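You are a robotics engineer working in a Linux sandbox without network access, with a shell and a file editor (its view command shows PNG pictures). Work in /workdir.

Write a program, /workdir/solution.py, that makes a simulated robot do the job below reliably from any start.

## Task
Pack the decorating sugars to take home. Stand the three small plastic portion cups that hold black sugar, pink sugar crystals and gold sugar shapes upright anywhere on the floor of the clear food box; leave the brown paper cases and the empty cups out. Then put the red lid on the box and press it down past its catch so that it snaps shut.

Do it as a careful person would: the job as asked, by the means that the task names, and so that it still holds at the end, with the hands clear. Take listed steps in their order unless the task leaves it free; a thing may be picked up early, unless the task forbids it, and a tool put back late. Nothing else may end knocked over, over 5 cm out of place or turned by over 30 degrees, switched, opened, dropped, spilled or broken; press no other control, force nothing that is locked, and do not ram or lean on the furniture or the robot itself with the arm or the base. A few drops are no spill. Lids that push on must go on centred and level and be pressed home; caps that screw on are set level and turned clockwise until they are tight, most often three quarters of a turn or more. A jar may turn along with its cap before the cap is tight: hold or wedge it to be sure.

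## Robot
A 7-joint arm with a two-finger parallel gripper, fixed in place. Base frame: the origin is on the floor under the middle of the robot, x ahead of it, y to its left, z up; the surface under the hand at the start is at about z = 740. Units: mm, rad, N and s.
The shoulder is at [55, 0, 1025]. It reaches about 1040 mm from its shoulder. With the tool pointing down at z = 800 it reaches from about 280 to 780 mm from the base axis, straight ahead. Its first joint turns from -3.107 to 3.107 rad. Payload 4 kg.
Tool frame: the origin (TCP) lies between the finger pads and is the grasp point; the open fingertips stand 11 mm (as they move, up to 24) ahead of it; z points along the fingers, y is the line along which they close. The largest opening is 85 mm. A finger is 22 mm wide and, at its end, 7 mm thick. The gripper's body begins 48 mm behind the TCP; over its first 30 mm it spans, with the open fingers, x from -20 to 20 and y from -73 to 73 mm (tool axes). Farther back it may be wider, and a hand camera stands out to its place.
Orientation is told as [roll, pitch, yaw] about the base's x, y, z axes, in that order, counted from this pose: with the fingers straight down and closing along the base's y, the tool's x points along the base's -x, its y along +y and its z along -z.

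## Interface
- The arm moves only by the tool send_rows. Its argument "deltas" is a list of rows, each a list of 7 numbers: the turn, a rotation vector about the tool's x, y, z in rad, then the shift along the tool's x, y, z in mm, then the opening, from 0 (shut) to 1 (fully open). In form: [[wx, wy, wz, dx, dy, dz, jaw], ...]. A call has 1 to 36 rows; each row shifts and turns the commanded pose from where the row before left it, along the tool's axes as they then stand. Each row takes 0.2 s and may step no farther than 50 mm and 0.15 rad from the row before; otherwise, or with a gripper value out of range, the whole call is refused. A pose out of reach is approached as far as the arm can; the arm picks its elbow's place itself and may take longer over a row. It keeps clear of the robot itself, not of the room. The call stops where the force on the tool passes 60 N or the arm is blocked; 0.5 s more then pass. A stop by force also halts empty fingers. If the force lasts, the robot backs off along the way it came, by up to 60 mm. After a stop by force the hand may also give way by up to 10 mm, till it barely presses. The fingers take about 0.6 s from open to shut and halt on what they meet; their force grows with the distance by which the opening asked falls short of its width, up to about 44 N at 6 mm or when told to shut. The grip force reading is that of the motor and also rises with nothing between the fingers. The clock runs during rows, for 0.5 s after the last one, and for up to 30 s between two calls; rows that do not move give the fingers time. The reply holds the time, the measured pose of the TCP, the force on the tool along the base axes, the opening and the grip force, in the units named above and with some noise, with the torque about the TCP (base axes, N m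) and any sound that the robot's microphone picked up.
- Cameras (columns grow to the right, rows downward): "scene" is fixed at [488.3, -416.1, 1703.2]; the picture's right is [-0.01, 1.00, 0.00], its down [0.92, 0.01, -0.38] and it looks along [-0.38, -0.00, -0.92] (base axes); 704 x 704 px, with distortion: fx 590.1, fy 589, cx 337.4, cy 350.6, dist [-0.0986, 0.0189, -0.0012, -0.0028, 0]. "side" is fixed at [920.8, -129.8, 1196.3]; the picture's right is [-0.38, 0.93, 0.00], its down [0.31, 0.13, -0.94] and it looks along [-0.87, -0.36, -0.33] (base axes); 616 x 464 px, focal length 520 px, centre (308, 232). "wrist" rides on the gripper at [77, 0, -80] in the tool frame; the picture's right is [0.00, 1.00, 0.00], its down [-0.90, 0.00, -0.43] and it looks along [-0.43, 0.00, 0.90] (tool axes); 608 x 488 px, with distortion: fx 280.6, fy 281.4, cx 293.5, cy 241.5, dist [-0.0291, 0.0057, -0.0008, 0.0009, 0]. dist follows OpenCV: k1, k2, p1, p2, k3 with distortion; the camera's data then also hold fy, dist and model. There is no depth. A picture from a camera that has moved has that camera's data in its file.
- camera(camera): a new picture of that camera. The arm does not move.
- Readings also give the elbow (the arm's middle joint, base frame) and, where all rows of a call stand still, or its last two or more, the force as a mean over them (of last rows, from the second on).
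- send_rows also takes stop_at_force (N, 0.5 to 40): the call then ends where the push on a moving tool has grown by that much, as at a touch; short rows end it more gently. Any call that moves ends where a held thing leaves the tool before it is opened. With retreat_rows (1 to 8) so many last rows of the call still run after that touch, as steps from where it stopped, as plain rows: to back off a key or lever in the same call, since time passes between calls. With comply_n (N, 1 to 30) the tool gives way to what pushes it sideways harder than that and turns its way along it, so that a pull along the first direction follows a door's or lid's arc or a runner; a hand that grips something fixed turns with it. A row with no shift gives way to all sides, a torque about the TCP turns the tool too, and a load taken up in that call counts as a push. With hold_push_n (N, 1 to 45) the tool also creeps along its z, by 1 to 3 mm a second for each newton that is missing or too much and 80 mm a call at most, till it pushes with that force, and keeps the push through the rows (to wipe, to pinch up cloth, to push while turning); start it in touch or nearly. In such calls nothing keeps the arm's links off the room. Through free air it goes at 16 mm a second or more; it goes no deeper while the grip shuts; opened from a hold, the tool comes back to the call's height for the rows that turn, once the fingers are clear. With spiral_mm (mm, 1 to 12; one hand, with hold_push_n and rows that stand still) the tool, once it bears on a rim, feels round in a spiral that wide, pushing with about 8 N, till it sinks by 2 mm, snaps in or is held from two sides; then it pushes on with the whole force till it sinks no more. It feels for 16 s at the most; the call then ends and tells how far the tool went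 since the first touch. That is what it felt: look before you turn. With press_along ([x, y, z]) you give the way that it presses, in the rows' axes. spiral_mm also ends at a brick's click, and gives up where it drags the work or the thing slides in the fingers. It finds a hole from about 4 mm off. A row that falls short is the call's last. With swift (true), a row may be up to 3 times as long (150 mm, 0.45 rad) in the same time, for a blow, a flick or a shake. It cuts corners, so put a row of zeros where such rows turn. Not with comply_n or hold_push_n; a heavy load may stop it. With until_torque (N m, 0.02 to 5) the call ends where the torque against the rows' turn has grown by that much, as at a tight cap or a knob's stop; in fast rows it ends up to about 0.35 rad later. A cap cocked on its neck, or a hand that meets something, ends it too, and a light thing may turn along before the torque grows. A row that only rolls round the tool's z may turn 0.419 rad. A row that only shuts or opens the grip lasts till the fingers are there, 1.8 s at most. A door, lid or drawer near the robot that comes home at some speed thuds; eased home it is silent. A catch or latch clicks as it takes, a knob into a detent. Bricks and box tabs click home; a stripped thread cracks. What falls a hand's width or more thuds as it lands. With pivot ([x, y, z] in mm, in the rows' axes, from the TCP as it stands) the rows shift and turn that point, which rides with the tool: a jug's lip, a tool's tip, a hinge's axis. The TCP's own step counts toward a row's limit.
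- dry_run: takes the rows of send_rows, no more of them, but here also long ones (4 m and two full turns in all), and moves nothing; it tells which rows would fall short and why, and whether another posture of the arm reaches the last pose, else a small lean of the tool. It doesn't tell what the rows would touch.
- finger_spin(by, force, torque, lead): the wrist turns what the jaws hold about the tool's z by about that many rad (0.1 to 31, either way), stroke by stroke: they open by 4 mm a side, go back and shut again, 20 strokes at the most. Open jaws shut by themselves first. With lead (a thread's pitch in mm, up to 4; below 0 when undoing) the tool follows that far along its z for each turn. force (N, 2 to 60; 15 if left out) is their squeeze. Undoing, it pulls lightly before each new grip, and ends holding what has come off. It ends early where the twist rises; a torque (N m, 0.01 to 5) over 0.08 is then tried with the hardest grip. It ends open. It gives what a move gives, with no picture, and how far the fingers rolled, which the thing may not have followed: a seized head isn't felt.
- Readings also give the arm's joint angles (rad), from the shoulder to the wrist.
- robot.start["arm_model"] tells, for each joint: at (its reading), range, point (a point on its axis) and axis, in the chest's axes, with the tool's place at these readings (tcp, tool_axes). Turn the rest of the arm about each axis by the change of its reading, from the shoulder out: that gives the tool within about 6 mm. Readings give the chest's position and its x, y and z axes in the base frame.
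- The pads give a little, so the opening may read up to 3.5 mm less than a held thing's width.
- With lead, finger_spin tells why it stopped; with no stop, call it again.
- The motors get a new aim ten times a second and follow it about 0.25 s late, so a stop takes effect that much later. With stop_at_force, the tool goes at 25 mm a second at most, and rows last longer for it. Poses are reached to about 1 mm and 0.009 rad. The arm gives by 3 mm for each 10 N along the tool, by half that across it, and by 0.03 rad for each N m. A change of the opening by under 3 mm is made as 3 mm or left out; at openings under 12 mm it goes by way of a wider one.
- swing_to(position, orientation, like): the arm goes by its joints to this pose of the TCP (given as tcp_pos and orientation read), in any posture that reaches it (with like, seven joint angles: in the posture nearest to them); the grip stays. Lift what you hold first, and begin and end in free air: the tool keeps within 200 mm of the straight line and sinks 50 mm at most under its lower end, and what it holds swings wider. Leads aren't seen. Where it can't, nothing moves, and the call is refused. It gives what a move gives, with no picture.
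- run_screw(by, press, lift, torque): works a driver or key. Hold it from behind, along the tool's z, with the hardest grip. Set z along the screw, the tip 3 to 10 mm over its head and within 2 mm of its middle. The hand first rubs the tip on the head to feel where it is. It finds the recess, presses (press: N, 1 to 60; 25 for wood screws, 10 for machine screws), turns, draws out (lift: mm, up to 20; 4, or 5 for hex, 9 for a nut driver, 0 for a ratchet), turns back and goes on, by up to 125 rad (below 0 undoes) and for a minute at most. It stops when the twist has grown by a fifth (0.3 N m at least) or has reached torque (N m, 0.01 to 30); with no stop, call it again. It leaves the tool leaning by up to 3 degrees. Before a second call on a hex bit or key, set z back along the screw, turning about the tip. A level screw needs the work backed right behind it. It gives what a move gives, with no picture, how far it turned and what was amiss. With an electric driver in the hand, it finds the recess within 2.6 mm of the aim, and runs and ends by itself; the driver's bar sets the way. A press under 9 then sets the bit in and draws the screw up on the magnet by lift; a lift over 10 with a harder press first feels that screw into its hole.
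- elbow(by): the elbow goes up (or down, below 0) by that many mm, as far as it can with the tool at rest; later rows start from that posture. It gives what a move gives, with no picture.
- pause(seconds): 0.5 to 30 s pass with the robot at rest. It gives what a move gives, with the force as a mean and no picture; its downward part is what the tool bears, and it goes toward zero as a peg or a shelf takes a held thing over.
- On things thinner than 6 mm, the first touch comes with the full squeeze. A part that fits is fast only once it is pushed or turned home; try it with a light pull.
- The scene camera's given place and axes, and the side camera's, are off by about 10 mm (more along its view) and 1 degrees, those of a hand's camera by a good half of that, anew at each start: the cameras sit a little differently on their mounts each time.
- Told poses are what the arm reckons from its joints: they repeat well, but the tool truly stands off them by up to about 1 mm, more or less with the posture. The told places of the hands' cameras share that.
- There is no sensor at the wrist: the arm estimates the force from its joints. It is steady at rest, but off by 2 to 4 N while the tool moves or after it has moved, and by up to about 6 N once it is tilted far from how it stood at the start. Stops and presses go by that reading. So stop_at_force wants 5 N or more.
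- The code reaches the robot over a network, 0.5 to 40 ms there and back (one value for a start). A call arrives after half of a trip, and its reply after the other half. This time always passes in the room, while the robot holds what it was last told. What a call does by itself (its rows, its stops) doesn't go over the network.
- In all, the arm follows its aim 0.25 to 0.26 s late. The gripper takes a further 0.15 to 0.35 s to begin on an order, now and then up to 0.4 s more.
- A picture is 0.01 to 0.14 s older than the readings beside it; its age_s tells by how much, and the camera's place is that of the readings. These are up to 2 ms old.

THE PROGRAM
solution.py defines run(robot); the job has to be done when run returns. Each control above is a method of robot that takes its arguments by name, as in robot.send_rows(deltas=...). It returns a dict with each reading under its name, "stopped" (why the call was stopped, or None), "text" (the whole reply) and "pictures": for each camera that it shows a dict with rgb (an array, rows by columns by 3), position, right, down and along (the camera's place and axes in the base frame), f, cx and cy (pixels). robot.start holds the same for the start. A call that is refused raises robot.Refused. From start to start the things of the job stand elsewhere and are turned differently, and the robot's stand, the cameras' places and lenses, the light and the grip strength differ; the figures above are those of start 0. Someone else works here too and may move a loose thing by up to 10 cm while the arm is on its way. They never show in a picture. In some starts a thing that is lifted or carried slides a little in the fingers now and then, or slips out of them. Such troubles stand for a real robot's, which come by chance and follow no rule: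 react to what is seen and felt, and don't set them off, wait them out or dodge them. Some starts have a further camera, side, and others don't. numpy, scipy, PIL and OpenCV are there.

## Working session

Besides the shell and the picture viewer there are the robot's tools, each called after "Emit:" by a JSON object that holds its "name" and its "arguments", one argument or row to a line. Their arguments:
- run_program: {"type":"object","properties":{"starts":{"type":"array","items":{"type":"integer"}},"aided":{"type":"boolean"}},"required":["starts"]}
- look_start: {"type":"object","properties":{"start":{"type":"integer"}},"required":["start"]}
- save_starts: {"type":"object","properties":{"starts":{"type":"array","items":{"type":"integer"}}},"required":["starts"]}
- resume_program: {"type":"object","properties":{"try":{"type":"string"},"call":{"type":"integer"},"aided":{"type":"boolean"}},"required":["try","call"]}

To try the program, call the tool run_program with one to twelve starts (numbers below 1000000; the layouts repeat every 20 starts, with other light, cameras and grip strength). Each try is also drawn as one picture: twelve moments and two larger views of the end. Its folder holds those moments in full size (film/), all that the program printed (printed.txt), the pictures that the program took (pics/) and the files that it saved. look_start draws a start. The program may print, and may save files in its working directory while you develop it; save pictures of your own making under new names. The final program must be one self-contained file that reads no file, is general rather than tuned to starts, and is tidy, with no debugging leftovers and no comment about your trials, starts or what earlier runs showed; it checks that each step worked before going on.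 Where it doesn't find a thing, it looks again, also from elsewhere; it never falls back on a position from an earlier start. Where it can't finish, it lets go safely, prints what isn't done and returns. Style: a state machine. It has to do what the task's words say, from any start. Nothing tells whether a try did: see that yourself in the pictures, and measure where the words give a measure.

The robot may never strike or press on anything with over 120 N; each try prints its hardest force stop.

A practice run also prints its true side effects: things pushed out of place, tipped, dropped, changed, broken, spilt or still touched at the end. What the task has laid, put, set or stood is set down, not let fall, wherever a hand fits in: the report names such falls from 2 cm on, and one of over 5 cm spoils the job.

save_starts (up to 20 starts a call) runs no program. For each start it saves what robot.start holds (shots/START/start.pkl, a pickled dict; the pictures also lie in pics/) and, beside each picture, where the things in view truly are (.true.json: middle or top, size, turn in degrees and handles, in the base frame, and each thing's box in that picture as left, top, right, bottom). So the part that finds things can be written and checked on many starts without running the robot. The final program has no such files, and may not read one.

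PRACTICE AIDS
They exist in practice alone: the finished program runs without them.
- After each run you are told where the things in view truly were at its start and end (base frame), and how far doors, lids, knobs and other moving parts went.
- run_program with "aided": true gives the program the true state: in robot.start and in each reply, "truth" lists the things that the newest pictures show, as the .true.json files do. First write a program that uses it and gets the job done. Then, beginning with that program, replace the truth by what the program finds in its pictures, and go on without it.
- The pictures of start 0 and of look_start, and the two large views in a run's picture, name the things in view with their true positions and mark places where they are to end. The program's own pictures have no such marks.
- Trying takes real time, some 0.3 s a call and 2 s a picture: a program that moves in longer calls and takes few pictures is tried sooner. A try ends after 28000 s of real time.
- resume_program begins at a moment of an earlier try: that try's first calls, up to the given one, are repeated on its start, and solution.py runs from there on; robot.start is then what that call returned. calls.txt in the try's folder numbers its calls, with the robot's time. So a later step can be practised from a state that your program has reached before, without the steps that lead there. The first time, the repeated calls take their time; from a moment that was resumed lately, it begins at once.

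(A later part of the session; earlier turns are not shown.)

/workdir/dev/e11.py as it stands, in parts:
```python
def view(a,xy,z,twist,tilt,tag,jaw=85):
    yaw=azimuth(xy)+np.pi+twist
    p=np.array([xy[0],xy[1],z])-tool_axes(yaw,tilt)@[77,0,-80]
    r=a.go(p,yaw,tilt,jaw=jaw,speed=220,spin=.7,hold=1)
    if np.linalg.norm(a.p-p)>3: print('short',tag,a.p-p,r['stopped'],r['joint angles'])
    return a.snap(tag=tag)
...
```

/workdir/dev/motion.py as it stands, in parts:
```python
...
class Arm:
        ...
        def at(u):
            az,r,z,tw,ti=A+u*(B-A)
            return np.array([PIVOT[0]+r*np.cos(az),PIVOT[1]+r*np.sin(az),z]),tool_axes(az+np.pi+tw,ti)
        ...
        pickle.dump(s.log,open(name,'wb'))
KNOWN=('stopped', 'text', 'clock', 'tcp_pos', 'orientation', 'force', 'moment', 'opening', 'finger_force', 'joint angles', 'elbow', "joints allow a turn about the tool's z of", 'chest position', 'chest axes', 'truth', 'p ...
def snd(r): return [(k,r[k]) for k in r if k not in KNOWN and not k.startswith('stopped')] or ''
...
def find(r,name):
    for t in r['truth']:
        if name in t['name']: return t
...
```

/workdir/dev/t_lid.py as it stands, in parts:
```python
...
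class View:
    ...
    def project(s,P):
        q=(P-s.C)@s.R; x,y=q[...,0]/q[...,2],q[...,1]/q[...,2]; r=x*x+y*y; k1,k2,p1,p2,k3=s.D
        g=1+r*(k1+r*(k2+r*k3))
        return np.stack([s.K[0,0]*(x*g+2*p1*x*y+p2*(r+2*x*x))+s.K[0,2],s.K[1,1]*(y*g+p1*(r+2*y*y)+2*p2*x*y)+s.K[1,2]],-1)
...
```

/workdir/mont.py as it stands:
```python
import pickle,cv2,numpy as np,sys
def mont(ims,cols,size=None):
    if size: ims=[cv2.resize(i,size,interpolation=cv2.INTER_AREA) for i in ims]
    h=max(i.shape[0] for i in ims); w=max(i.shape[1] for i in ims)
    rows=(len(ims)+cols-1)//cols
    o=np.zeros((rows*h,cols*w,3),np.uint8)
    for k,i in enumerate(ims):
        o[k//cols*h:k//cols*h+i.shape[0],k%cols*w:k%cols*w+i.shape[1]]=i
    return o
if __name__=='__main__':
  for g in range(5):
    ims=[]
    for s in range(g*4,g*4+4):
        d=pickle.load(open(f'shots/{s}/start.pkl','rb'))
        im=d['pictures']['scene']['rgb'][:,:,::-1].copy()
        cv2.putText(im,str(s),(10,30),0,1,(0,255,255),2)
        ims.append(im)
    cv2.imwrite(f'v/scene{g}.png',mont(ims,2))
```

Emit:
{"name": "run_program", "arguments": {
  "starts": [3,8],
  "aided": true
}}

```text
start 3: the program ran to its end; ended at 139 s after 112 calls; force stops 0; side effects: none; picture: runs/016_start3/film.png
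truly, at the start (base frame, mm): portion cup of black sugar middle [647.0, -67.0, 755.0], turned 90.0 degrees; box top [320.0, -162.0, 744.0], turned 26.0 degrees; portion cup of pink sugar crystals middle [675.0, -27.0, 755.0], turned 90.0 degrees; portion cup of gold sugar shapes middle [675.0, 141.0, 755.0], turned 5.0 degrees; take-home box middle [320.0, -162.0, 774.0], turned 26.0 degrees; table sponge middle [487.0, -315.0, 756.0]; frog pattern card middle [605.0, -200.0, 740.0], its own corners [[675.0, -308.0, 740.0], [676.0, -92.0, 740.0], [536.0, -92.0, 740.0], [535.0, -308.0, 740.0]], 100% lying open
truly, at the end (base frame, mm): portion cup of black sugar middle [647.0, -67.0, 755.0], turned 90.0 degrees; box top [320.0, -162.0, 744.0], turned 26.0 degrees; portion cup of pink sugar crystals middle [675.0, -27.0, 755.0], turned 90.0 degrees; portion cup of gold sugar shapes middle [675.0, 141.0, 755.0], turned 5.0 degrees; take-home box middle [320.0, -162.0, 774.0], turned 26.0 degrees; lid middle [347.0, 178.0, 758.0], turned 90.0 degrees; wiping cloth middle [542.0, 188.0, 741.0], its own corners [[626.0, 98.0, 742.0], [631.0, 267.0, 742.0], [463.0, 274.0, 741.0], [458.0, 105.0, 741.0]], 100% lying open; baking case of sugar pearls middle [612.0, 33.0, 755.0], turned 90.0 degrees; baking case of rainbow sprinkles middle [574.0, -47.0, 755.0], turned 90.0 degrees; pan of teal food paint middle [684.0, 350.0, 747.0], turned 78.0 degrees
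lid [330.0, 190.0, 758.0] 90.0 0
shut t 14.1 p [330.3 110.7 787.4] rpy [-0.004, 0.002, 3.14] F [-1.0, -1.4, 6.5] op 12.0 ff 22.8  
   820 817.8 16.0 12.0 [330.0, 190.0, 789.0] 0
   870 870.7 18.4 12.0 [330.0, 190.0, 841.0] 0
   60 869.3 20.5 12.0 [389.0, 190.0, 840.0] 0
   0 870.7 22.5 12.0 [331.0, 190.0, 841.0] 0
lid [329.0, 191.0, 758.0] 90.0 0
shut t 35.1 p [329.9 112.  787.5] rpy [-0.003, 0.004, -3.134] F [-1.1, -1.1, 8.0] op 12.0 ff 22.9  
   820 818.4 37.1 12.0 [327.0, 191.0, 789.0] 0
   870 849.4 38.6 0.0 [328.0, 192.0, 758.0] 0
lid [328.0, 192.0, 758.0] 91.0 0
shut t 49.6 p [329.  112.8 787.5] rpy [-0.004, 0.002, -3.127] F [-1.1, -1.3, 5.0] op 12.0 ff 22.5  
   820 817.7 51.5 12.0 [329.0, 192.0, 788.0] 0
   870 870.4 53.9 12.0 [329.0, 192.0, 842.0] 0
   60 869.6 56.0 12.0 [389.0, 192.0, 841.0] 0
   0 870.7 58.1 12.0 [329.0, 192.0, 842.0] 0
lid [329.0, 192.0, 758.0] 91.0 0
shut t 72.0 p [331.3 112.8 787.4] rpy [-0.004, 0.003, -3.126] F [0.2, 0.8, 3.3] op 12.0 ff 22.3  
   820 818.0 73.9 12.0 [328.0, 192.0, 789.0] 1
   870 869.7 76.2 12.0 [327.0, 192.0, 840.0] 1
   60 869.3 77.6 0.0 [347.0, 197.0, 758.0] 0
lid [347.0, 197.0, 758.0] 91.0 0
shut t 88.8 p [349.1 118.4 787.5] rpy [0.0, -0.002, -3.121] F [-0.3, -0.9, 8.1] op 12.0 ff 23.0  
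   820 818.3 90.7 12.0 [346.0, 197.0, 789.0] 0
   870 869.6 93.0 12.0 [346.0, 197.0, 840.0] 0
   60 869.9 95.2 12.0 [407.0, 197.0, 841.0] 0
   0 870.1 97.3 12.0 [347.0, 197.0, 841.0] 0
lid [346.0, 198.0, 758.0] 91.0 0
shut t 111.0 p [347.1 119.6 787.4] rpy [0.004, 0.007, -3.128] F [0.0, -0.2, 7.4] op 12.0 ff 22.8  
   820 818.1 112.9 12.0 [347.0, 198.0, 789.0] 0
   870 869.8 115.2 12.0 [348.0, 197.0, 841.0] 0
   60 869.3 117.2 12.0 [407.0, 199.0, 841.0] 1
   0 870.4 119.3 12.0 [347.0, 198.0, 841.0] 0
lid [348.0, 199.0, 758.0] 91.0 0
shut t 132.8 p [350.3 120.  787.5] rpy [-0.005, 0.005, -3.126] F [0.0, 0.2, 3.0] op 12.0 ff 22.7  
   820 818.7 134.7 12.0 [347.0, 199.0, 789.0] 0
   870 852.5 136.3 0.0 [347.0, 178.0, 758.0] 0

start 8: the program ran to its end; ended at 164 s after 127 calls; force stops 0; side effects: none; picture: runs/016_start8/film.png
truly, at the start (base frame, mm): portion cup of black sugar middle [697.0, -17.0, 755.0], turned 90.0 degrees; box top [386.0, -34.0, 744.0], turned -177.0 degrees; portion cup of pink sugar crystals middle [725.0, 23.0, 755.0], turned 90.0 degrees; portion cup of gold sugar shapes middle [734.0, 67.0, 755.0], turned 90.0 degrees; take-home box middle [386.0, -34.0, 774.0], turned -177.0 degrees; baking case of rainbow sprinkles middle [624.0, 3.0, 755.0], turned 90.0 degrees; frog pattern card middle [655.0, -150.0, 740.0], its own corners [[725.0, -258.0, 740.0], [726.0, -42.0, 740.0], [586.0, -42.0, 740.0], [585.0, -258.0, 740.0]], 100% lying open; table sponge middle [537.0, -265.0, 756.0]; baking case of sugar pearls middle [662.0, 83.0, 755.0], turned 90.0 degrees; baking case of mixed sprinkles middle [812.0, -201.0, 755.0], turned 90.0 degrees; yellow icing dollop middle [822.0, 44.0, 749.0]; painted cake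 middle [867.0, -65.0, 760.0]; wiping cloth middle [592.0, 238.0, 741.0], its own corners [[676.0, 148.0, 742.0], [681.0, 317.0, 742.0], [513.0, 324.0, 741.0], [508.0, 155.0, 741.0]], 100% lying open; used wooden palette middle [858.0, -13.0, 742.0], turned 90.0 degrees; lid middle [380.0, 240.0, 758.0], turned 90.0 degrees
truly, at the end (base frame, mm): portion cup of black sugar middle [697.0, -17.0, 755.0], turned 90.0 degrees; box top [386.0, -34.0, 744.0], turned -177.0 degrees; portion cup of pink sugar crystals middle [725.0, 23.0, 755.0], turned 90.0 degrees; portion cup of gold sugar shapes middle [734.0, 67.0, 755.0], turned 90.0 degrees; take-home box middle [386.0, -34.0, 774.0], turned -177.0 degrees; lid middle [379.0, 242.0, 758.0], turned 90.0 degrees; wiping cloth middle [592.0, 238.0, 741.0], its own corners [[676.0, 148.0, 742.0], [681.0, 317.0, 742.0], [513.0, 324.0, 741.0], [508.0, 155.0, 741.0]], 100% lying open; baking case of rainbow sprinkles middle [624.0, 3.0, 755.0], turned 90.0 degrees; baking case of sugar pearls middle [662.0, 83.0, 755.0], turned 90.0 degrees
lid [380.0, 240.0, 758.0] 90.0 0
shut t 14.6 p [380.6 162.2 787.4] rpy [-0.001, -0.005, 3.142] F [1.9, -2.1, 3.0] op 11.9 ff 30.1  
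   820 817.6 16.5 11.9 [379.0, 240.0, 789.0] 0
   870 871.1 18.9 11.9 [380.0, 240.0, 842.0] 0
   60 869.5 21.1 11.9 [439.0, 239.0, 840.0] 0
   0 870.1 23.2 11.9 [380.0, 241.0, 841.0] 0
lid [380.0, 241.0, 758.0] 90.0 0
shut t 37.1 p [380.5 162.1 787.2] rpy [-0.002, 0.007, 3.142] F [0.2, -0.2, 4.8] op 11.9 ff 29.8  
   820 818.0 39.0 11.9 [380.0, 240.0, 789.0] 0
   870 869.6 41.4 11.9 [380.0, 241.0, 841.0] 0
   60 870.3 43.6 11.9 [441.0, 241.0, 841.0] 0
   0 870.0 45.7 11.9 [380.0, 241.0, 841.0] 0
lid [381.0, 242.0, 758.0] 90.0 0
shut t 59.4 p [381.9 163.8 787.1] rpy [-0.004, 0.002, -3.138] F [1.3, 0.1, 5.1] op 11.9 ff 29.8  
   820 818.1 61.3 11.9 [379.0, 242.0, 789.0] 0
   870 869.8 63.6 11.9 [381.0, 241.0, 841.0] 0
   60 869.3 65.8 11.9 [441.0, 242.0, 841.0] 0
   0 870.2 68.0 11.9 [380.0, 242.0, 842.0] 0
lid [381.0, 242.0, 758.0] 90.0 0
shut t 81.8 p [381.7 162.8 787.3] rpy [-0.002, 0.003, 3.138] F [2.7, -0.5, 3.9] op 11.9 ff 30.2  
   820 817.6 83.8 11.9 [381.0, 241.0, 789.0] 0
   870 870.4 86.2 11.9 [381.0, 242.0, 842.0] 0
   60 869.0 88.3 11.9 [441.0, 241.0, 840.0] 0
   0 871.2 90.5 11.9 [381.0, 242.0, 842.0] 0
lid [380.0, 242.0, 758.0] 90.0 0
shut t 104.7 p [381.6 163.4 787.2] rpy [0.0, 0.002, -3.138] F [0.8, -1.7, 6.6] op 11.9 ff 29.9  
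   820 818.2 106.7 11.9 [379.0, 241.0, 789.0] 0
   870 870.2 109.0 11.9 [379.0, 241.0, 842.0] 0
   60 869.2 111.2 11.9 [439.0, 242.0, 841.0] 0
   0 871.1 113.3 11.9 [379.0, 242.0, 842.0] 0
lid [379.0, 242.0, 758.0] 90.0 0
shut t 127.2 p [379.3 163.4 787.3] rpy [0.002, -0.002, 3.14] F [0.9, -1.0, 5.7] op 11.9 ff 30.2  
   820 818.1 129.1 11.9 [379.0, 241.0, 789.0] 0
   870 869.6 131.4 11.9 [379.0, 241.0, 841.0] 0
   60 870.0 133.6 11.9 [440.0, 242.0, 841.0] 0
   0 870.8 135.8 11.9 [379.0, 242.0, 842.0] 0
lid [379.0, 242.0, 758.0] 90.0 0
shut t 150.0 p [379.6 163.4 787.3] rpy [-0.003, 0.002, 3.14] F [0.8, -0.7, 5.2] op 11.9 ff 30.1  
   820 818.2 152.0 11.9 [378.0, 241.0, 789.0] 0
   870 870.3 154.3 11.9 [379.0, 242.0, 841.0] 0
   60 869.3 156.5 11.9 [438.0, 242.0, 840.0] 1
   0 869.5 158.7 11.9 [378.0, 242.0, 841.0] 0
```

```bash
cd /workdir && cat > dev/vis.py <<'EOF'
import sys,pickle,json,cv2,numpy as np
sys.path.insert(0,'/workdir/dev'); sys.path.insert(0,'/workdir')
from motion import *
from t_lid import View
from mont import mont
def rect(v,c,z,half,step):
    g=np.arange(-half,half+1e-6,step); X,Y=np.meshgrid(c[0]+g,c[1]+g)
    uv=v.project(np.dstack([X,Y,np.full_like(X,z)])).astype(np.float32)
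    return cv2.remap(v.rgb,uv[...,0],uv[...,1],cv2.INTER_CUBIC)
def shot(s):
    d=pickle.load(open(f'/workdir/shots/{s}/start.pkl','rb'))
    T={}
    for c in d['pictures']:
        for t in json.load(open(f'/workdir/shots/{s}/pics/000_{c}.true.json'))['things']: T.setdefault(t['name'],t)
    return d,T
NAMES=['portion cup of black sugar','portion cup of pink sugar crystals','portion cup of gold sugar shapes']
EOF
cat > a.py <<'EOF'
import sys; sys.path.insert(0,'dev')
from vis import *
ims=[]
for n in range(3):
  for s in [0,5,9,10,14,15,18,19]:
    L=pickle.load(open(f'runs/011_start{s}/log.pkl','rb')); r=L[6+n][2]
    ims.append(rect(View(r['pictures']['wrist']),find(r,NAMES[n])['centre'],770,42,.5)[:,:,::-1])
A=mont(ims,8)
ims=[]
for k in (0,20):
 for n in range(3):
  for s in range(k,k+16):
    d,T=shot(s)
    ims.append(rect(View(d['pictures']['scene']),T[NAMES[n]]['centre'],770,41.5,1)[:,:,::-1])
B=mont(ims,16)
o=np.zeros((A.shape[0]+B.shape[0],A.shape[1],3),np.uint8); o[:A.shape[0]]=A; o[A.shape[0]:,:B.shape[1]]=B
cv2.imwrite('v/a.png',o)
print(shot(0)[1][NAMES[0]])
EOF
python3 a.py
```

```text
{'name': 'portion cup of black sugar', 'centre': [148.0, -702.0, 755.0], 'size': [42.0, 41.0, 30.0], 'yaw': -158.0, 'tilt': 0, 'foot_top_z': [740.0, 770.0], 'box': [166, 365, 192, 390]}
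```

View /workdir/v/a.png

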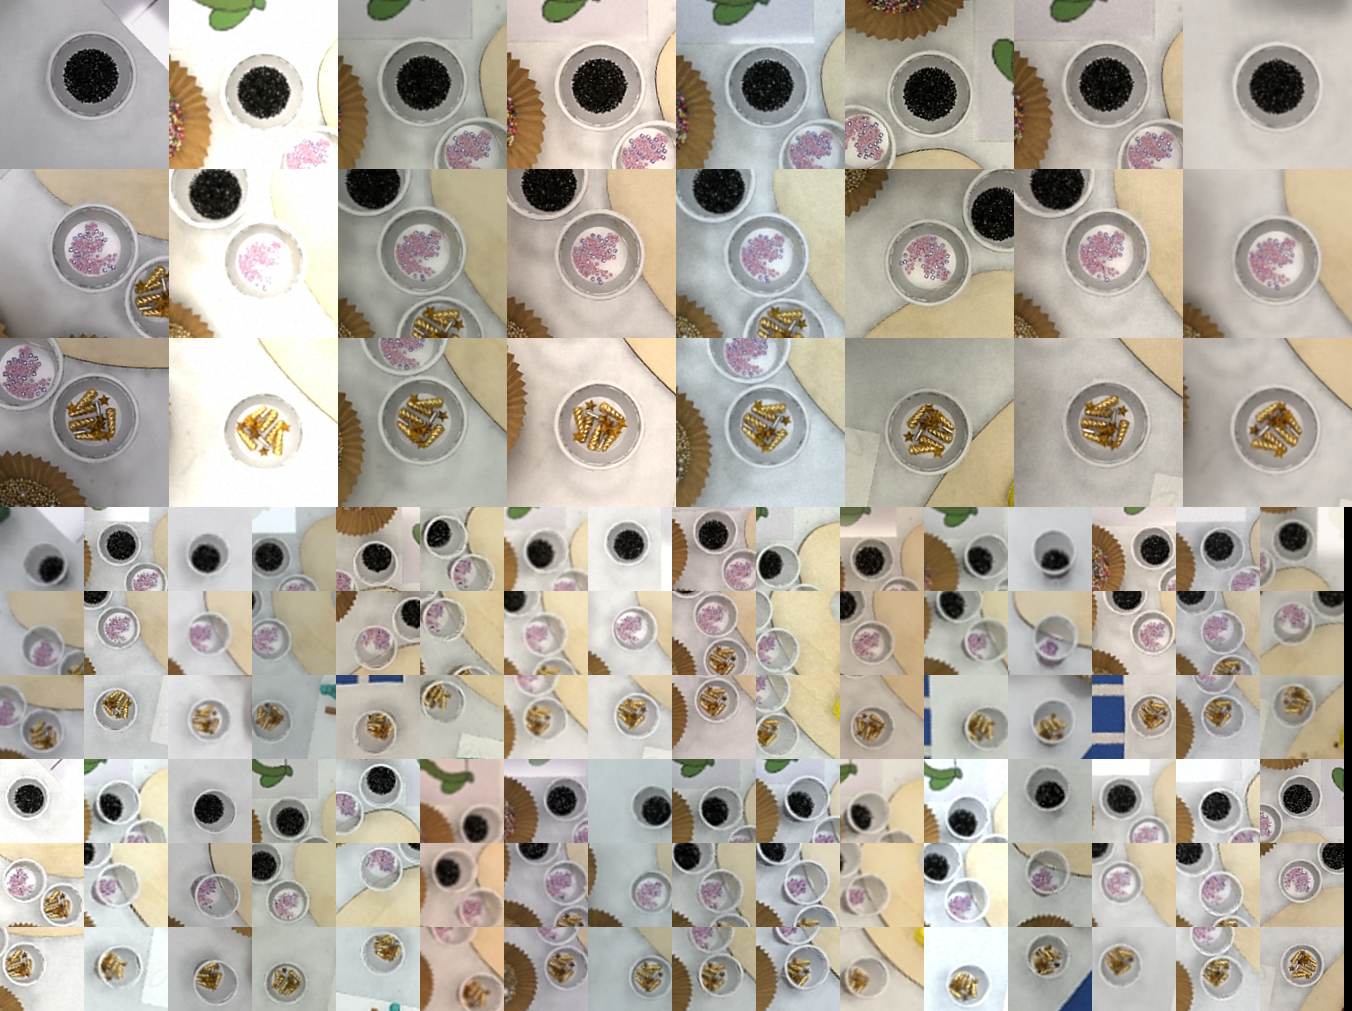

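```bash
cd /workdir && cat > a.py <<'EOF'
import sys; sys.path.insert(0,'dev')
from vis import *
ims=[]
for s in [0,5,9,10,14,15,18,19]:
    L=pickle.load(open(f'runs/011_start{s}/log.pkl','rb')); r=L[4][2]
    ims.append(rect(View(r['pictures']['wrist']),find(r,'take-home')['centre'],808,125,.75)[:,:,::-1])
A=mont(ims,4)
ims=[]
for s in range(20,40):
    d,T=shot(s)
    ims.append(rect(View(d['pictures']['scene']),T['take-home box']['centre'],808,132,2)[:,:,::-1])
B=mont(ims,10)
o=np.zeros((A.shape[0]+B.shape[0],A.shape[1],3),np.uint8); o[:A.shape[0]]=A; o[A.shape[0]:,:B.shape[1]]=B
cv2.imwrite('v/a.png',o)
EOF
python3 a.py
```

```text
(no output)
```

View /workdir/v/a.png

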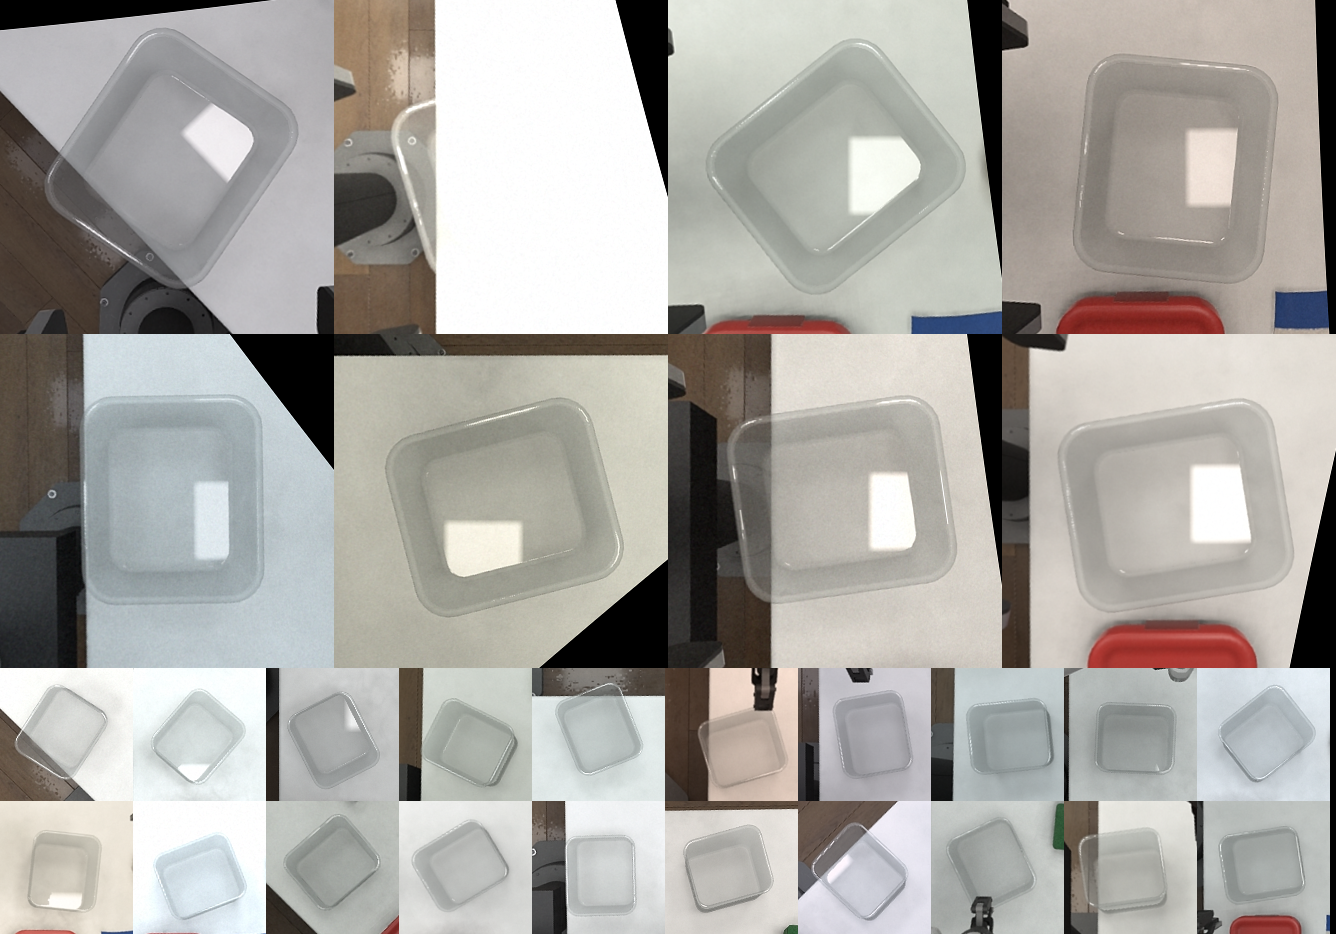

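```bash
mkdir -p /workdir/src && cd /workdir && cat > src/a_geom.py <<'EOF'
"""Packs the three sugar cups into the food box and snaps the red lid shut.

Lengths are in mm, angles in rad and forces in N, all in the base frame unless a name says otherwise.
"""
from collections import namedtuple

import cv2
import numpy as np
from scipy import ndimage
from scipy.optimize import least_squares
from scipy.spatial.transform import Rotation

TABLE = 740.0

CUP_HEIGHT = 30.0
CUP_RADIUS = 21.0
CUP_MOUTH = 18.3            # radius at which the grey wall meets the bright rim
SUGARS = ("black", "pink", "gold")

BOX_RIM = TABLE + 68.0
BOX_FLOOR = TABLE + 4.0
BOX_SHAPE = (81.0, 71.0, 25.0)      # half length, half width and corner radius of the rim

LID_SHAPE = (84.6, 74.6, 29.0)
LID_HEIGHT = 27.0           # from the ends of its two tabs to the top of its rim, where its frame lies
LID_SKIRT = 17.0
LID_FILLET = 2.0


# ---------------------------------------------------------------- geometry

def wrap(angle):
    return (angle + np.pi) % (2 * np.pi) - np.pi


def rot(x=0.0, y=0.0, z=0.0):
    return Rotation.from_rotvec([x, y, z]).as_matrix()


def turn_between(a, b):
    """Rotation vector, in the axes of pose a, that turns a into b."""
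    return Rotation.from_matrix(a[:3, :3].T @ b[:3, :3]).as_rotvec()


def pose(place=(0.0, 0.0, 0.0), axes=np.eye(3)):
    result = np.eye(4)
    result[:3, :3], result[:3, 3] = axes, place
    return result


def level_pose(xy, z, yaw):
    return pose([xy[0], xy[1], z], rot(z=yaw))


def yaw_of(frame):
    return np.arctan2(frame[1, 0], frame[0, 0])


def slope_of(frame):
    return np.arccos(np.clip(frame[2, 2], -1, 1))


def carry(frame, points):
    return points @ frame[:3, :3].T + frame[:3, 3]


def gap(a, b):
    """Distance between two places, seen from above."""
    return float(np.hypot(a[0] - b[0], a[1] - b[1]))


def outline(shape, step):
    """Points and outward normals round a rectangle with rounded corners."""
    long, short, radius = shape
    points, normals = [], []
    for quarter, (a, b) in enumerate([(long, short), (short, long)] * 2):
        side = np.arange(radius - b, b - radius, step)
        bend = np.linspace(0, np.pi / 2, int(np.ceil(radius * np.pi / 2 / step)), endpoint=False)
        angle = np.r_[0 * side, bend]
        normal = np.c_[np.cos(angle), np.sin(angle), 0 * angle]
        core = np.c_[0 * angle + a - radius, np.r_[side, 0 * bend + b - radius], 0 * angle]
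        axes = rot(z=quarter * np.pi / 2)
        points.append((core + radius * normal) @ axes.T)
        normals.append(normal @ axes.T)
    return np.vstack(points), np.vstack(normals)


def outside(shape, points):
    """Signed distance of points from a rectangle with rounded corners, seen from above."""
    long, short, radius = shape
    a, b = np.abs(points[..., 0]) - long + radius, np.abs(points[..., 1]) - short + radius
    return np.hypot(np.maximum(a, 0), np.maximum(b, 0)) + np.minimum(np.maximum(a, b), 0) - radius


EOF
cat > src/b_view.py <<'EOF'
# ---------------------------------------------------------------- pictures

class View:
    """A white-balanced picture with its camera; mount holds the shift and turn that correct the camera."""

    def __init__(self, picture, mount):
        rgb = picture["rgb"].astype(np.float32)
        paleness = rgb.min(axis=2)
        low, high = np.percentile(paleness, [80, 95])
        self.rgb = rgb / np.maximum(rgb[(paleness >= low) & (paleness <= high)].mean(axis=0), 1)
        self.grey = self.rgb.mean(axis=2)
        self.red = self.rgb[..., 0] - self.rgb[..., 1:].mean(axis=2)
        axes = np.array([picture["right"], picture["down"], picture["along"]], float).T
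        self.told = pose(picture["position"], Rotation.from_matrix(axes).as_matrix())
        self.focal = np.array([picture["f"], picture.get("fy", picture["f"])])
        self.middle = np.array([picture["cx"], picture["cy"]])
        self.lens = picture.get("dist", np.zeros(5))
        self.mount = mount

    def camera(self, mount=None):
        mount = self.mount if mount is None else mount
        return self.told @ pose(mount[:3], rot(*mount[3:]))

    def project(self, points, mount=None):
        camera = self.camera(mount)
        local = (points - camera[:3, 3]) @ camera[:3, :3]
        x, y = (np.clip(local[..., i] / np.maximum(local[..., 2], 1), -1.6, 1.6) for i in (0, 1))
        k1, k2, p1, p2, k3 = self.lens
        r = x * x + y * y
        gain = 1 + r * (k1 + r * (k2 + r * k3))
        bent = [x * gain + 2 * p1 * x * y + p2 * (r + 2 * x * x), y * gain + 2 * p2 * x * y + p1 * (r + 2 * y * y)]
        return np.stack(bent, axis=-1) * self.focal + self.middle

    def flatten(self, places, z):
        """The picture as it falls on a grid of places at one height; nan where the camera doesn't see."""
        pixels = self.project(np.dstack([places, np.full(places.shape[:2], z)])).astype(np.float32)
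        return cv2.remap(self.rgb, pixels, None, cv2.INTER_LINEAR, borderValue=(np.nan,) * 3)


def grid(centre, half, step):
    ticks = np.arange(-half, half + step / 2, step)
    return np.dstack(np.meshgrid(centre[0] + ticks, centre[1] + ticks))


def sample(image, pixels):
    return ndimage.map_coordinates(image, [pixels[..., 1], pixels[..., 0]], order=1, cval=np.nan)


def correlate(image, kernel):
    return cv2.filter2D(image.astype(np.float32), -1, kernel.astype(np.float32), borderType=cv2.BORDER_CONSTANT)


def edge_directions(grey, blur, faint):
    """Gradient of brightness with every edge stronger than faint (per cell) scaled to about 1."""
    parts = [ndimage.gaussian_filter(grey, blur, order=order, truncate=3) for order in ((0, 1), (1, 0))]
    length = np.sqrt(parts[0] ** 2 + parts[1] ** 2 + faint ** 2)
    return [np.nan_to_num(part / length) for part in parts]


def outline_score(directions, shape, yaw, step):
    """How well each cell fits as the middle of an outline that is brighter outside than inside."""
    points, normals = (part @ rot(z=yaw).T for part in outline(shape, step / 2))
    half = int(np.abs(points).max() / step) + 2
    cells = np.round(points[:, :2] / step).astype(int) + half
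    score = 0
    for axis, direction in enumerate(directions):
        kernel = np.zeros((2 * half + 1, 2 * half + 1))
        np.add.at(kernel, (cells[:, 1], cells[:, 0]), normals[:, axis] / len(points))
        score = score + correlate(direction, kernel)
    return score


def peaks(score, spacing, least):
    """Cells of the local maxima, best first."""
    rows, columns = np.nonzero((score == ndimage.maximum_filter(score, int(spacing) | 1)) & (score > least))
    return sorted(zip(rows, columns), key=lambda cell: -score[cell])


Edges = namedtuple("Edges", "view points pixels across tried")


def trace(view, frame, points, normals, reach, steepness):
    """Looks up to reach pixels to both sides of a thing's expected outline for the real one."""
    pixels = view.project(carry(frame, points))
    along = view.project(carry(frame, points + np.cross([0, 0, 1], normals))) - pixels
    across = np.c_[along[:, 1], -along[:, 0]] / (np.linalg.norm(along, axis=1)[:, None] + 1e-9)
    across *= np.sign(((view.project(carry(frame, points + normals)) - pixels) * across).sum(axis=1))[:, None]
    steps = np.arange(-reach - 3, reach + 3.01, 0.25)
    slope = steepness(view, pixels[:, None] + steps[:, None] * across[:, None])[:, 12:-12]
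    seen = np.isfinite(slope).all(axis=1)
    slope = np.nan_to_num(slope)
    best = slope.argmax(axis=1)
    inner = np.clip(best, 1, slope.shape[1] - 2)
    before, top, after = (slope[np.arange(len(best)), inner + k] for k in (-1, 0, 1))
    offset = steps[12 + inner] + 0.125 * (before - after) / np.minimum(before - 2 * top + after, -1e-9)
    good = seen & (best == inner) & (top > 1)
    return Edges(view, points[good], (pixels + offset[:, None] * across)[good], across[good], len(points))


def misses(edges, frame, mount=None):
    """Distances in pixels between traced edges and the outline of a thing at frame."""
    return ((edges.view.project(carry(frame, edges.points), mount) - edges.pixels) * edges.across).sum(axis=1)


def rise(profiles):
    """Outward change per pixel along the profiles that trace takes."""
    return 4 * ndimage.gaussian_filter1d(profiles, 3, axis=1, order=1)


def moved(frame, change):
    """A pose after a shift along its own axes and a turn about them."""
    return frame @ pose(change[:3], rot(*change[3:]))


SLIDE, SLIDE_AND_TURN, FREE = (0, 1), (0, 1, 5), (0, 1, 2, 3, 4, 5)
UNITS = np.array([1, 1, 1, 0.01, 0.01, 0.01])
Fit = namedtuple("Fit", "frame share edges")


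def fit(views, frame, tracer, freedoms, reaches):
    """Moves a pose until a thing's outline lies on the edges in the views; share tells how much of it does."""
    for reach in reaches:
        edges = [tracer(view, frame, reach) for view in views]
        if sum(len(e.points) for e in edges) < 12:
            return Fit(frame, 0.0, edges)

        def candidate(values, start=frame):
            change = np.zeros(6)
            change[list(freedoms)] = values
            return moved(start, change * UNITS)

        def errors(values):
            return np.concatenate([misses(e, candidate(values)) for e in edges] + [0.02 * values])

        frame = candidate(least_squares(errors, np.zeros(len(freedoms)), loss="cauchy", f_scale=reach / 6).x)
    hits = sum((np.abs(misses(e, frame)) < 0.9).sum() for e in edges)
    return Fit(frame, hits / sum(e.tried for e in edges), edges)


EOF
cat > src/c_things.py <<'EOF'
# ---------------------------------------------------------------- the lid

def trace_lid(view, frame, reach):
    points, normals = outline(LID_SHAPE, 3.0)
    sight = carry(np.linalg.inv(frame), view.camera()[:3, 3]) - points
    lean = np.arctan2(-(sight * normals).sum(axis=1), sight[:, 2])[:, None]
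    up = np.array([0.0, 0.0, 1.0])
    shoulder = points + LID_FILLET * ((np.cos(lean) - 1) * normals + (np.sin(lean) - 1) * up)
    skirt_shows = lean[:, 0] < 0
    keep = ~(skirt_shows & (np.abs(points[:, 1]) < 40))
    points = np.where(skirt_shows[:, None], points - LID_SKIRT * up, shoulder)
    return trace(view, frame, points[keep], normals[keep], reach,
                 lambda view, pixels: -rise(sample(view.red, pixels)) / 0.03)


def spot_lid(view, centre, half):
    """Rough pose of the largest red patch, taken as a lid that lies on the table, or None."""
    step = 3.0
    places = grid(centre, half, step)
    red, green, blue = np.nan_to_num(view.flatten(places, TABLE + LID_HEIGHT - 4)).transpose(2, 0, 1)
    mask = (red > 0.25) & (green < 0.55 * red) & (blue < 0.55 * red) & (green - blue < 0.25 * (red - blue))
    labels, count = ndimage.label(ndimage.binary_opening(mask, iterations=2))
    areas = np.bincount(labels.ravel(), minlength=2)[1:] * step ** 2
    if areas.max() < 5000:
        return None
    middle, (first, second), degrees = cv2.minAreaRect(places[labels == areas.argmax() + 1].astype(np.float32))
    return level_pose(middle, TABLE + LID_HEIGHT, np.radians(degrees) + (first < second) * np.pi / 2)


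# ---------------------------------------------------------------- the box

def box_steepness(view, pixels):
    """The clear plastic darkens a pale ground and lightens a dark one."""
    profiles = sample(view.grey, pixels)
    return rise(profiles) * np.sign(profiles[:, -4:].mean(axis=1, keepdims=True) - 0.55) / 0.006


def trace_box(view, frame, reach):
    return trace(view, frame, *outline(BOX_SHAPE, 3.0), reach, box_steepness)


def spot_box(view, centre, half):
    """Rough pose of the best box outline and its score."""
    step = 3.0
    rgb = cv2.blur(view.flatten(grid(centre, half, step / 2), BOX_RIM), (3, 3))[::2, ::2]
    places = grid(centre, half, step)[:len(rgb), :len(rgb)]
    grey = rgb.mean(axis=2)
    coloured = np.ptp(rgb, axis=2) > 0.2
    usable = ~ndimage.binary_dilation(coloured | (np.abs(grey - 0.55) < 0.08), iterations=1)
    directions = [part * np.sign(np.nan_to_num(grey) - 0.55) * usable for part in edge_directions(grey, 0.7, 0.008)]
    pale = cv2.blur(((grey > 0.55) & ~coloured).astype(np.float32), (int(110 / step),) * 2)
    best = (-1.0, None)
    for yaw in np.radians(np.arange(0, 180, 3)):
        score = outline_score(directions, BOX_SHAPE, yaw, step) * np.clip(pale / 0.5, 0, 1)
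        cell = np.unravel_index(score.argmax(), score.shape)
        if score[cell] > best[0]:
            best = (score[cell], level_pose(places[cell], BOX_RIM, yaw))
    return best[1], best[0]


# ---------------------------------------------------------------- the cups

MOUTH_SHAPE = (CUP_MOUTH, CUP_MOUTH, CUP_MOUTH)


def trace_cup(view, frame, reach):
    return trace(view, frame, *outline(MOUTH_SHAPE, 2.0), reach,
                 lambda view, pixels: rise(sample(view.grey, pixels)) / 0.01)


def sugar_masks(rgb):
    red, green, blue = np.moveaxis(np.nan_to_num(rgb, nan=1.0), -1, 0)
    return {"black": np.maximum(red, green) < 0.35,
            "pink": (blue - green > 0.03) & (red - green > 0.04) & (green > 0.6 * red),
            "gold": (blue < 0.72 * red) & (green - blue > 0.4 * (red - blue)) & (green < 0.92 * red) & (red > 0.25)}


Ring = namedtuple("Ring", "xy score shares")


def spot_rings(view, centre, half, floor, step):
    """Cup-sized rims over a floor, each with the share that each kind of sugar has of its bottom."""
    places = grid(centre, half, step)
    top = view.flatten(places, floor + CUP_HEIGHT)
    score = outline_score(edge_directions(top.mean(axis=2), 0.9 / step, 0.008 * step), MOUTH_SHAPE, 0, step)
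    bottom = grid((0, 0), 12, 1.5)
    disc = np.hypot(bottom[..., 0], bottom[..., 1]) <= 12
    rings = []
    for cell in peaks(score, 25 / step, 0.2)[:60]:
        masks = sugar_masks(view.flatten(bottom + places[cell], floor + 6)[disc])
        rings.append(Ring(places[cell], score[cell], {name: mask.mean() for name, mask in masks.items()}))
    return rings


EOF
cat src/a_geom.py src/b_view.py src/c_things.py > dev/P.py
cat > dev/t_coarse.py <<'EOF'
import sys,time; sys.path.insert(0,'dev')
from vis import shot,NAMES,pickle,np
import P
for s in range(40):
    d,T=shot(s); v=P.View(d['pictures']['scene'],np.zeros(6)); t0=time.time()
    L=P.spot_lid(v,(300,0),900)
    B,sc=P.spot_box(v,(300,0),900); t1=time.time()
    b=T['take-home box']; pk=T[NAMES[1]]; ly=np.radians(pk['yaw']); lc=np.array(pk['centre'])+P.rot(z=ly-np.pi/2)@[-345,217,0]
    f=P.fit([v],B,P.trace_box,P.SLIDE_AND_TURN,(4,2))
    R=P.spot_rings(v,(300,0),900,740,1.5)
    o=''
    for n,N in zip(P.SUGARS,NAMES):
        c=T[N]['centre']; good=[r for r in R if P.gap(r.xy,c)<36]
        key=lambda r:r.score*min(1,r.shares[n]/.3)
        g=max(good,key=key) if good else None; bad=max([r for r in R if r is not g],key=key)
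        o+=' | %.2f %.2f vs %.2f %.2f'%((g.score,g.shares[n]) if g else (0,0))+() if 0 else ' | %.2f %.2f vs %.2f %.2f'%(*((g.score,g.shares[n]) if g else (0,0)),bad.score,bad.shares[n])
    print(s,'lid %3.0f %3.0f'%(P.gap(L[:2,3],lc),np.degrees(P.wrap(2*(P.yaw_of(L)-ly))/2)),'box %3.0f %4.1f sc %.2f sh %.2f'%(P.gap(f.frame[:2,3],b['centre']),np.degrees(P.wrap(2*(P.yaw_of(f.frame)-np.radians(b['yaw'])))/2),sc,f.share),o,'%.1f %.1f'%(t1-t0,time.time()-t1))
EOF
python3 dev/t_coarse.py
```

```text
0 lid  12   0 box  38  0.4 sc 0.75 sh 0.45  | 0.96 0.85 vs 0.66 1.00 | 0.84 0.84 vs 0.69 0.70 | 0.93 0.80 vs 0.78 0.99 2.0 0.4
1 lid  12  -0 box 1267 49.0 sc 0.00 sh 0.00  | 0.98 1.00 vs 0.67 0.31 | 0.60 0.77 vs 0.52 0.36 | 0.80 0.86 vs 0.80 0.81 1.8 0.3
2 lid   5  -2 box 1366 -63.0 sc 0.00 sh 0.00  | 0.98 1.00 vs 0.65 0.96 | 0.83 0.87 vs 0.68 0.34 | 0.86 0.80 vs 0.78 0.71 1.8 0.3
3 lid  20  -0 box 1179 -26.0 sc 0.00 sh 0.00  | 0.98 1.00 vs 0.71 0.66 | 0.74 0.80 vs 0.49 0.18 | 0.87 0.86 vs 0.84 1.00 1.7 0.3
4 lid  39   0 box 1605 -68.0 sc 0.00 sh 0.00  | 0.85 0.99 vs 0.61 0.97 | 0.74 0.87 vs 0.65 0.02 | 0.73 0.77 vs 0.78 0.62 1.8 0.3
5 lid  23  -0 box 1296 17.0 sc 0.00 sh 0.00  | 0.95 0.85 vs 0.69 1.00 | 0.86 0.77 vs 0.64 0.05 | 0.80 0.69 vs 0.80 0.76 1.8 0.3
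6 lid   3  -0 box 1193 -81.0 sc 0.00 sh 0.00  | 0.96 0.97 vs 0.67 0.97 | 0.78 0.84 vs 0.69 0.40 | 0.90 0.80 vs 0.79 0.41 1.7 0.3
7 lid  11  -0 box 1311  6.0 sc 0.00 sh 0.00  | 0.95 1.00 vs 0.71 1.00 | 0.53 0.81 vs 0.49 0.20 | 0.65 0.79 vs 0.79 0.52 1.7 0.4
8 lid  11  -2 box 1312 -3.0 sc 0.00 sh 0.00  | 0.90 1.00 vs 0.69 0.29 | 0.57 0.87 vs 0.54 0.43 | 0.68 0.79 vs 0.84 0.63 1.8 0.3
9 lid  28   2 box 1309 38.0 sc 0.00 sh 0.00  | 0.89 0.93 vs 0.64 0.96 | 0.84 0.69 vs 0.67 0.13 | 0.81 0.67 vs 0.78 0.40 1.7 0.3
10 lid  17  -0 box 1344 84.0 sc 0.00 sh 0.00  | 0.97 0.99 vs 0.65 0.66 | 0.79 0.84 vs 0.72 0.52 | 0.86 0.82 vs 0.79 0.81 1.6 0.2
11 lid  19  -0 box 1448 21.0 sc 0.00 sh 0.00  | 0.91 0.87 vs 0.81 0.68 | 0.80 0.69 vs 0.65 0.22 | 0.82 0.83 vs 0.76 0.74 1.4 0.3
12 lid   6   0 box  10  0.7 sc 0.91 sh 0.49  | 0.96 0.76 vs 0.70 0.42 | 0.82 0.54 vs 0.66 0.10 | 0.88 0.81 vs 0.79 0.73 2.0 0.4
13 lid  19  -0 box 1312 31.0 sc 0.00 sh 0.00  | 0.98 1.00 vs 0.58 1.00 | 0.53 0.81 vs 0.50 0.33 | 0.70 0.84 vs 0.61 0.43 2.3 0.4
14 lid   8  -0 box 1144 -90.0 sc 0.00 sh 0.00  | 0.96 1.00 vs 0.70 0.96 | 0.74 0.82 vs 0.76 0.34 | 0.80 0.87 vs 0.81 0.47 2.3 0.5
15 lid   8   0 box 1628 15.0 sc 0.00 sh 0.00  | 0.98 1.00 vs 0.75 0.30 | 0.82 0.83 vs 0.55 0.05 | 0.96 0.84 vs 0.77 1.00 2.3 0.5
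16 lid  12   0 box 1428 -43.0 sc 0.00 sh 0.00  | 0.97 1.00 vs 0.68 0.46 | 0.83 0.83 vs 0.60 0.08 | 0.89 0.77 vs 0.79 0.56 2.3 0.5
17 lid  16  -0 box 152 25.3 sc 0.24 sh 0.34  | 0.97 0.99 vs 0.69 0.49 | 0.71 0.84 vs 0.68 0.74 | 0.86 0.83 vs 0.81 0.87 2.4 0.5
18 lid  17  -0 box 1256  8.0 sc 0.00 sh 0.00  | 0.98 1.00 vs 0.68 0.66 | 0.61 0.87 vs 0.68 0.48 | 0.86 0.82 vs 0.79 0.89 2.3 0.4
19 lid  14  -0 box 1470  9.0 sc 0.00 sh 0.00  | 0.98 1.00 vs 0.66 0.54 | 0.88 0.84 vs 0.71 0.33 | 0.88 0.76 vs 0.77 0.62 2.3 0.4
20 lid  17   0 box 182 -85.0 sc 0.21 sh 0.11  | 0.98 1.00 vs 0.62 0.68 | 0.64 0.83 vs 0.75 0.44 | 0.85 0.83 vs 0.83 0.32 2.3 0.4
21 lid   1  -0 box 1267 49.0 sc 0.00 sh 0.00  | 0.94 0.80 vs 0.76 0.49 | 0.82 0.68 vs 0.94 0.00 | 0.86 0.78 vs 0.71 0.59 2.2 0.5
22 lid  19  -0 box 1366 -63.0 sc 0.00 sh 0.00  | 0.82 1.00 vs 0.61 0.68 | 0.74 0.64 vs 0.68 0.12 | 0.63 0.75 vs 0.77 0.67 2.1 0.4
23 lid  10  -0 box 1179 -26.0 sc 0.00 sh 0.00  | 0.97 1.00 vs 0.65 0.93 | 0.71 0.78 vs 0.52 0.42 | 0.95 0.81 vs 0.82 0.43 2.2 0.5
24 lid  12   0 box 1605 -68.0 sc 0.00 sh 0.00  | 0.95 1.00 vs 0.55 0.90 | 0.84 0.81 vs 0.52 0.17 | 0.93 0.86 vs 0.82 0.84 2.3 0.4
25 lid  28  -0 box  33  1.0 sc 0.62 sh 0.85  | 0.97 0.87 vs 0.78 0.33 | 0.91 0.88 vs 0.67 0.19 | 0.92 0.80 vs 0.72 0.47 2.2 0.4
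26 lid  20  -0 box 1193 -81.0 sc 0.00 sh 0.00  | 0.95 1.00 vs 0.72 0.31 | 0.63 0.87 vs 0.62 0.49 | 0.80 0.82 vs 0.79 0.63 2.1 0.5
27 lid  21  -0 box 1311  6.0 sc 0.00 sh 0.00  | 0.97 1.00 vs 0.67 0.31 | 0.63 0.86 vs 0.52 0.36 | 0.56 0.84 vs 0.83 1.00 2.4 0.5
28 lid  11  -0 box 1312 -3.0 sc 0.00 sh 0.00  | 0.96 0.99 vs 0.76 0.30 | 0.81 0.84 vs 0.61 0.38 | 0.90 0.81 vs 0.82 0.86 2.1 0.5
29 lid   6  -0 box 1309 38.0 sc 0.00 sh 0.00  | 0.87 0.84 vs 0.63 0.35 | 0.77 0.59 vs 0.59 0.35 | 0.80 0.71 vs 0.78 0.58 2.1 0.5
30 lid   4  -0 box 715  1.8 sc 0.44 sh 0.21  | 0.97 0.63 vs 0.77 0.29 | 0.85 0.56 vs 0.69 0.08 | 0.89 0.52 vs 0.76 0.70 2.3 0.5
31 lid  19  -0 box 1448 21.0 sc 0.00 sh 0.00  | 0.93 0.94 vs 0.77 0.29 | 0.88 0.67 vs 0.64 0.58 | 0.91 0.74 vs 0.63 0.68 2.1 0.5
32 lid  12   0 box  10  0.4 sc 0.95 sh 0.79  | 0.92 0.99 vs 0.73 0.49 | 0.91 0.86 vs 0.57 0.25 | 0.77 0.83 vs 0.71 0.92 2.2 0.5
33 lid  13  -0 box 1312 31.0 sc 0.00 sh 0.00  | 0.98 0.98 vs 0.69 0.69 | 0.58 0.85 vs 0.51 0.40 | 0.85 0.89 vs 0.82 0.70 2.3 0.7
34 lid  15  -0 box 1144 -90.0 sc 0.00 sh 0.00  | 0.96 1.00 vs 0.70 0.95 | 0.89 0.81 vs 0.59 0.28 | 0.81 0.81 vs 0.78 0.50 2.2 0.5
35 lid   4   0 box 1628 15.0 sc 0.00 sh 0.00  | 0.94 1.00 vs 0.59 1.00 | 0.55 0.75 vs 0.51 0.31 | 0.81 0.76 vs 0.82 0.90 2.3 0.4
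36 lid  12   0 box 1428 -43.0 sc 0.00 sh 0.00  | 0.93 1.00 vs 0.55 0.97 | 0.70 0.84 vs 0.64 0.49 | 0.70 0.73 vs 0.82 0.41 2.0 0.5
37 lid  16  -0 box 1250 -64.0 sc 0.00 sh 0.00  | 0.97 0.99 vs 0.82 0.26 | 0.90 0.82 vs 0.72 0.32 | 0.95 0.73 vs 0.75 0.85 2.1 0.4
38 lid  17  -0 box 669 -84.8 sc 0.65 sh 0.32  | 0.93 0.93 vs 0.64 0.90 | 0.79 0.80 vs 0.63 0.53 | 0.80 0.79 vs 0.77 0.45 2.3 0.5
39 lid   7  -0 box 1470  9.0 sc 0.00 sh 0.00  | 0.98 1.00 vs 0.72 0.92 | 0.00 0.00 vs 0.55 0.37 | 0.88 0.81 vs 0.78 1.00 2.1 0.6
```

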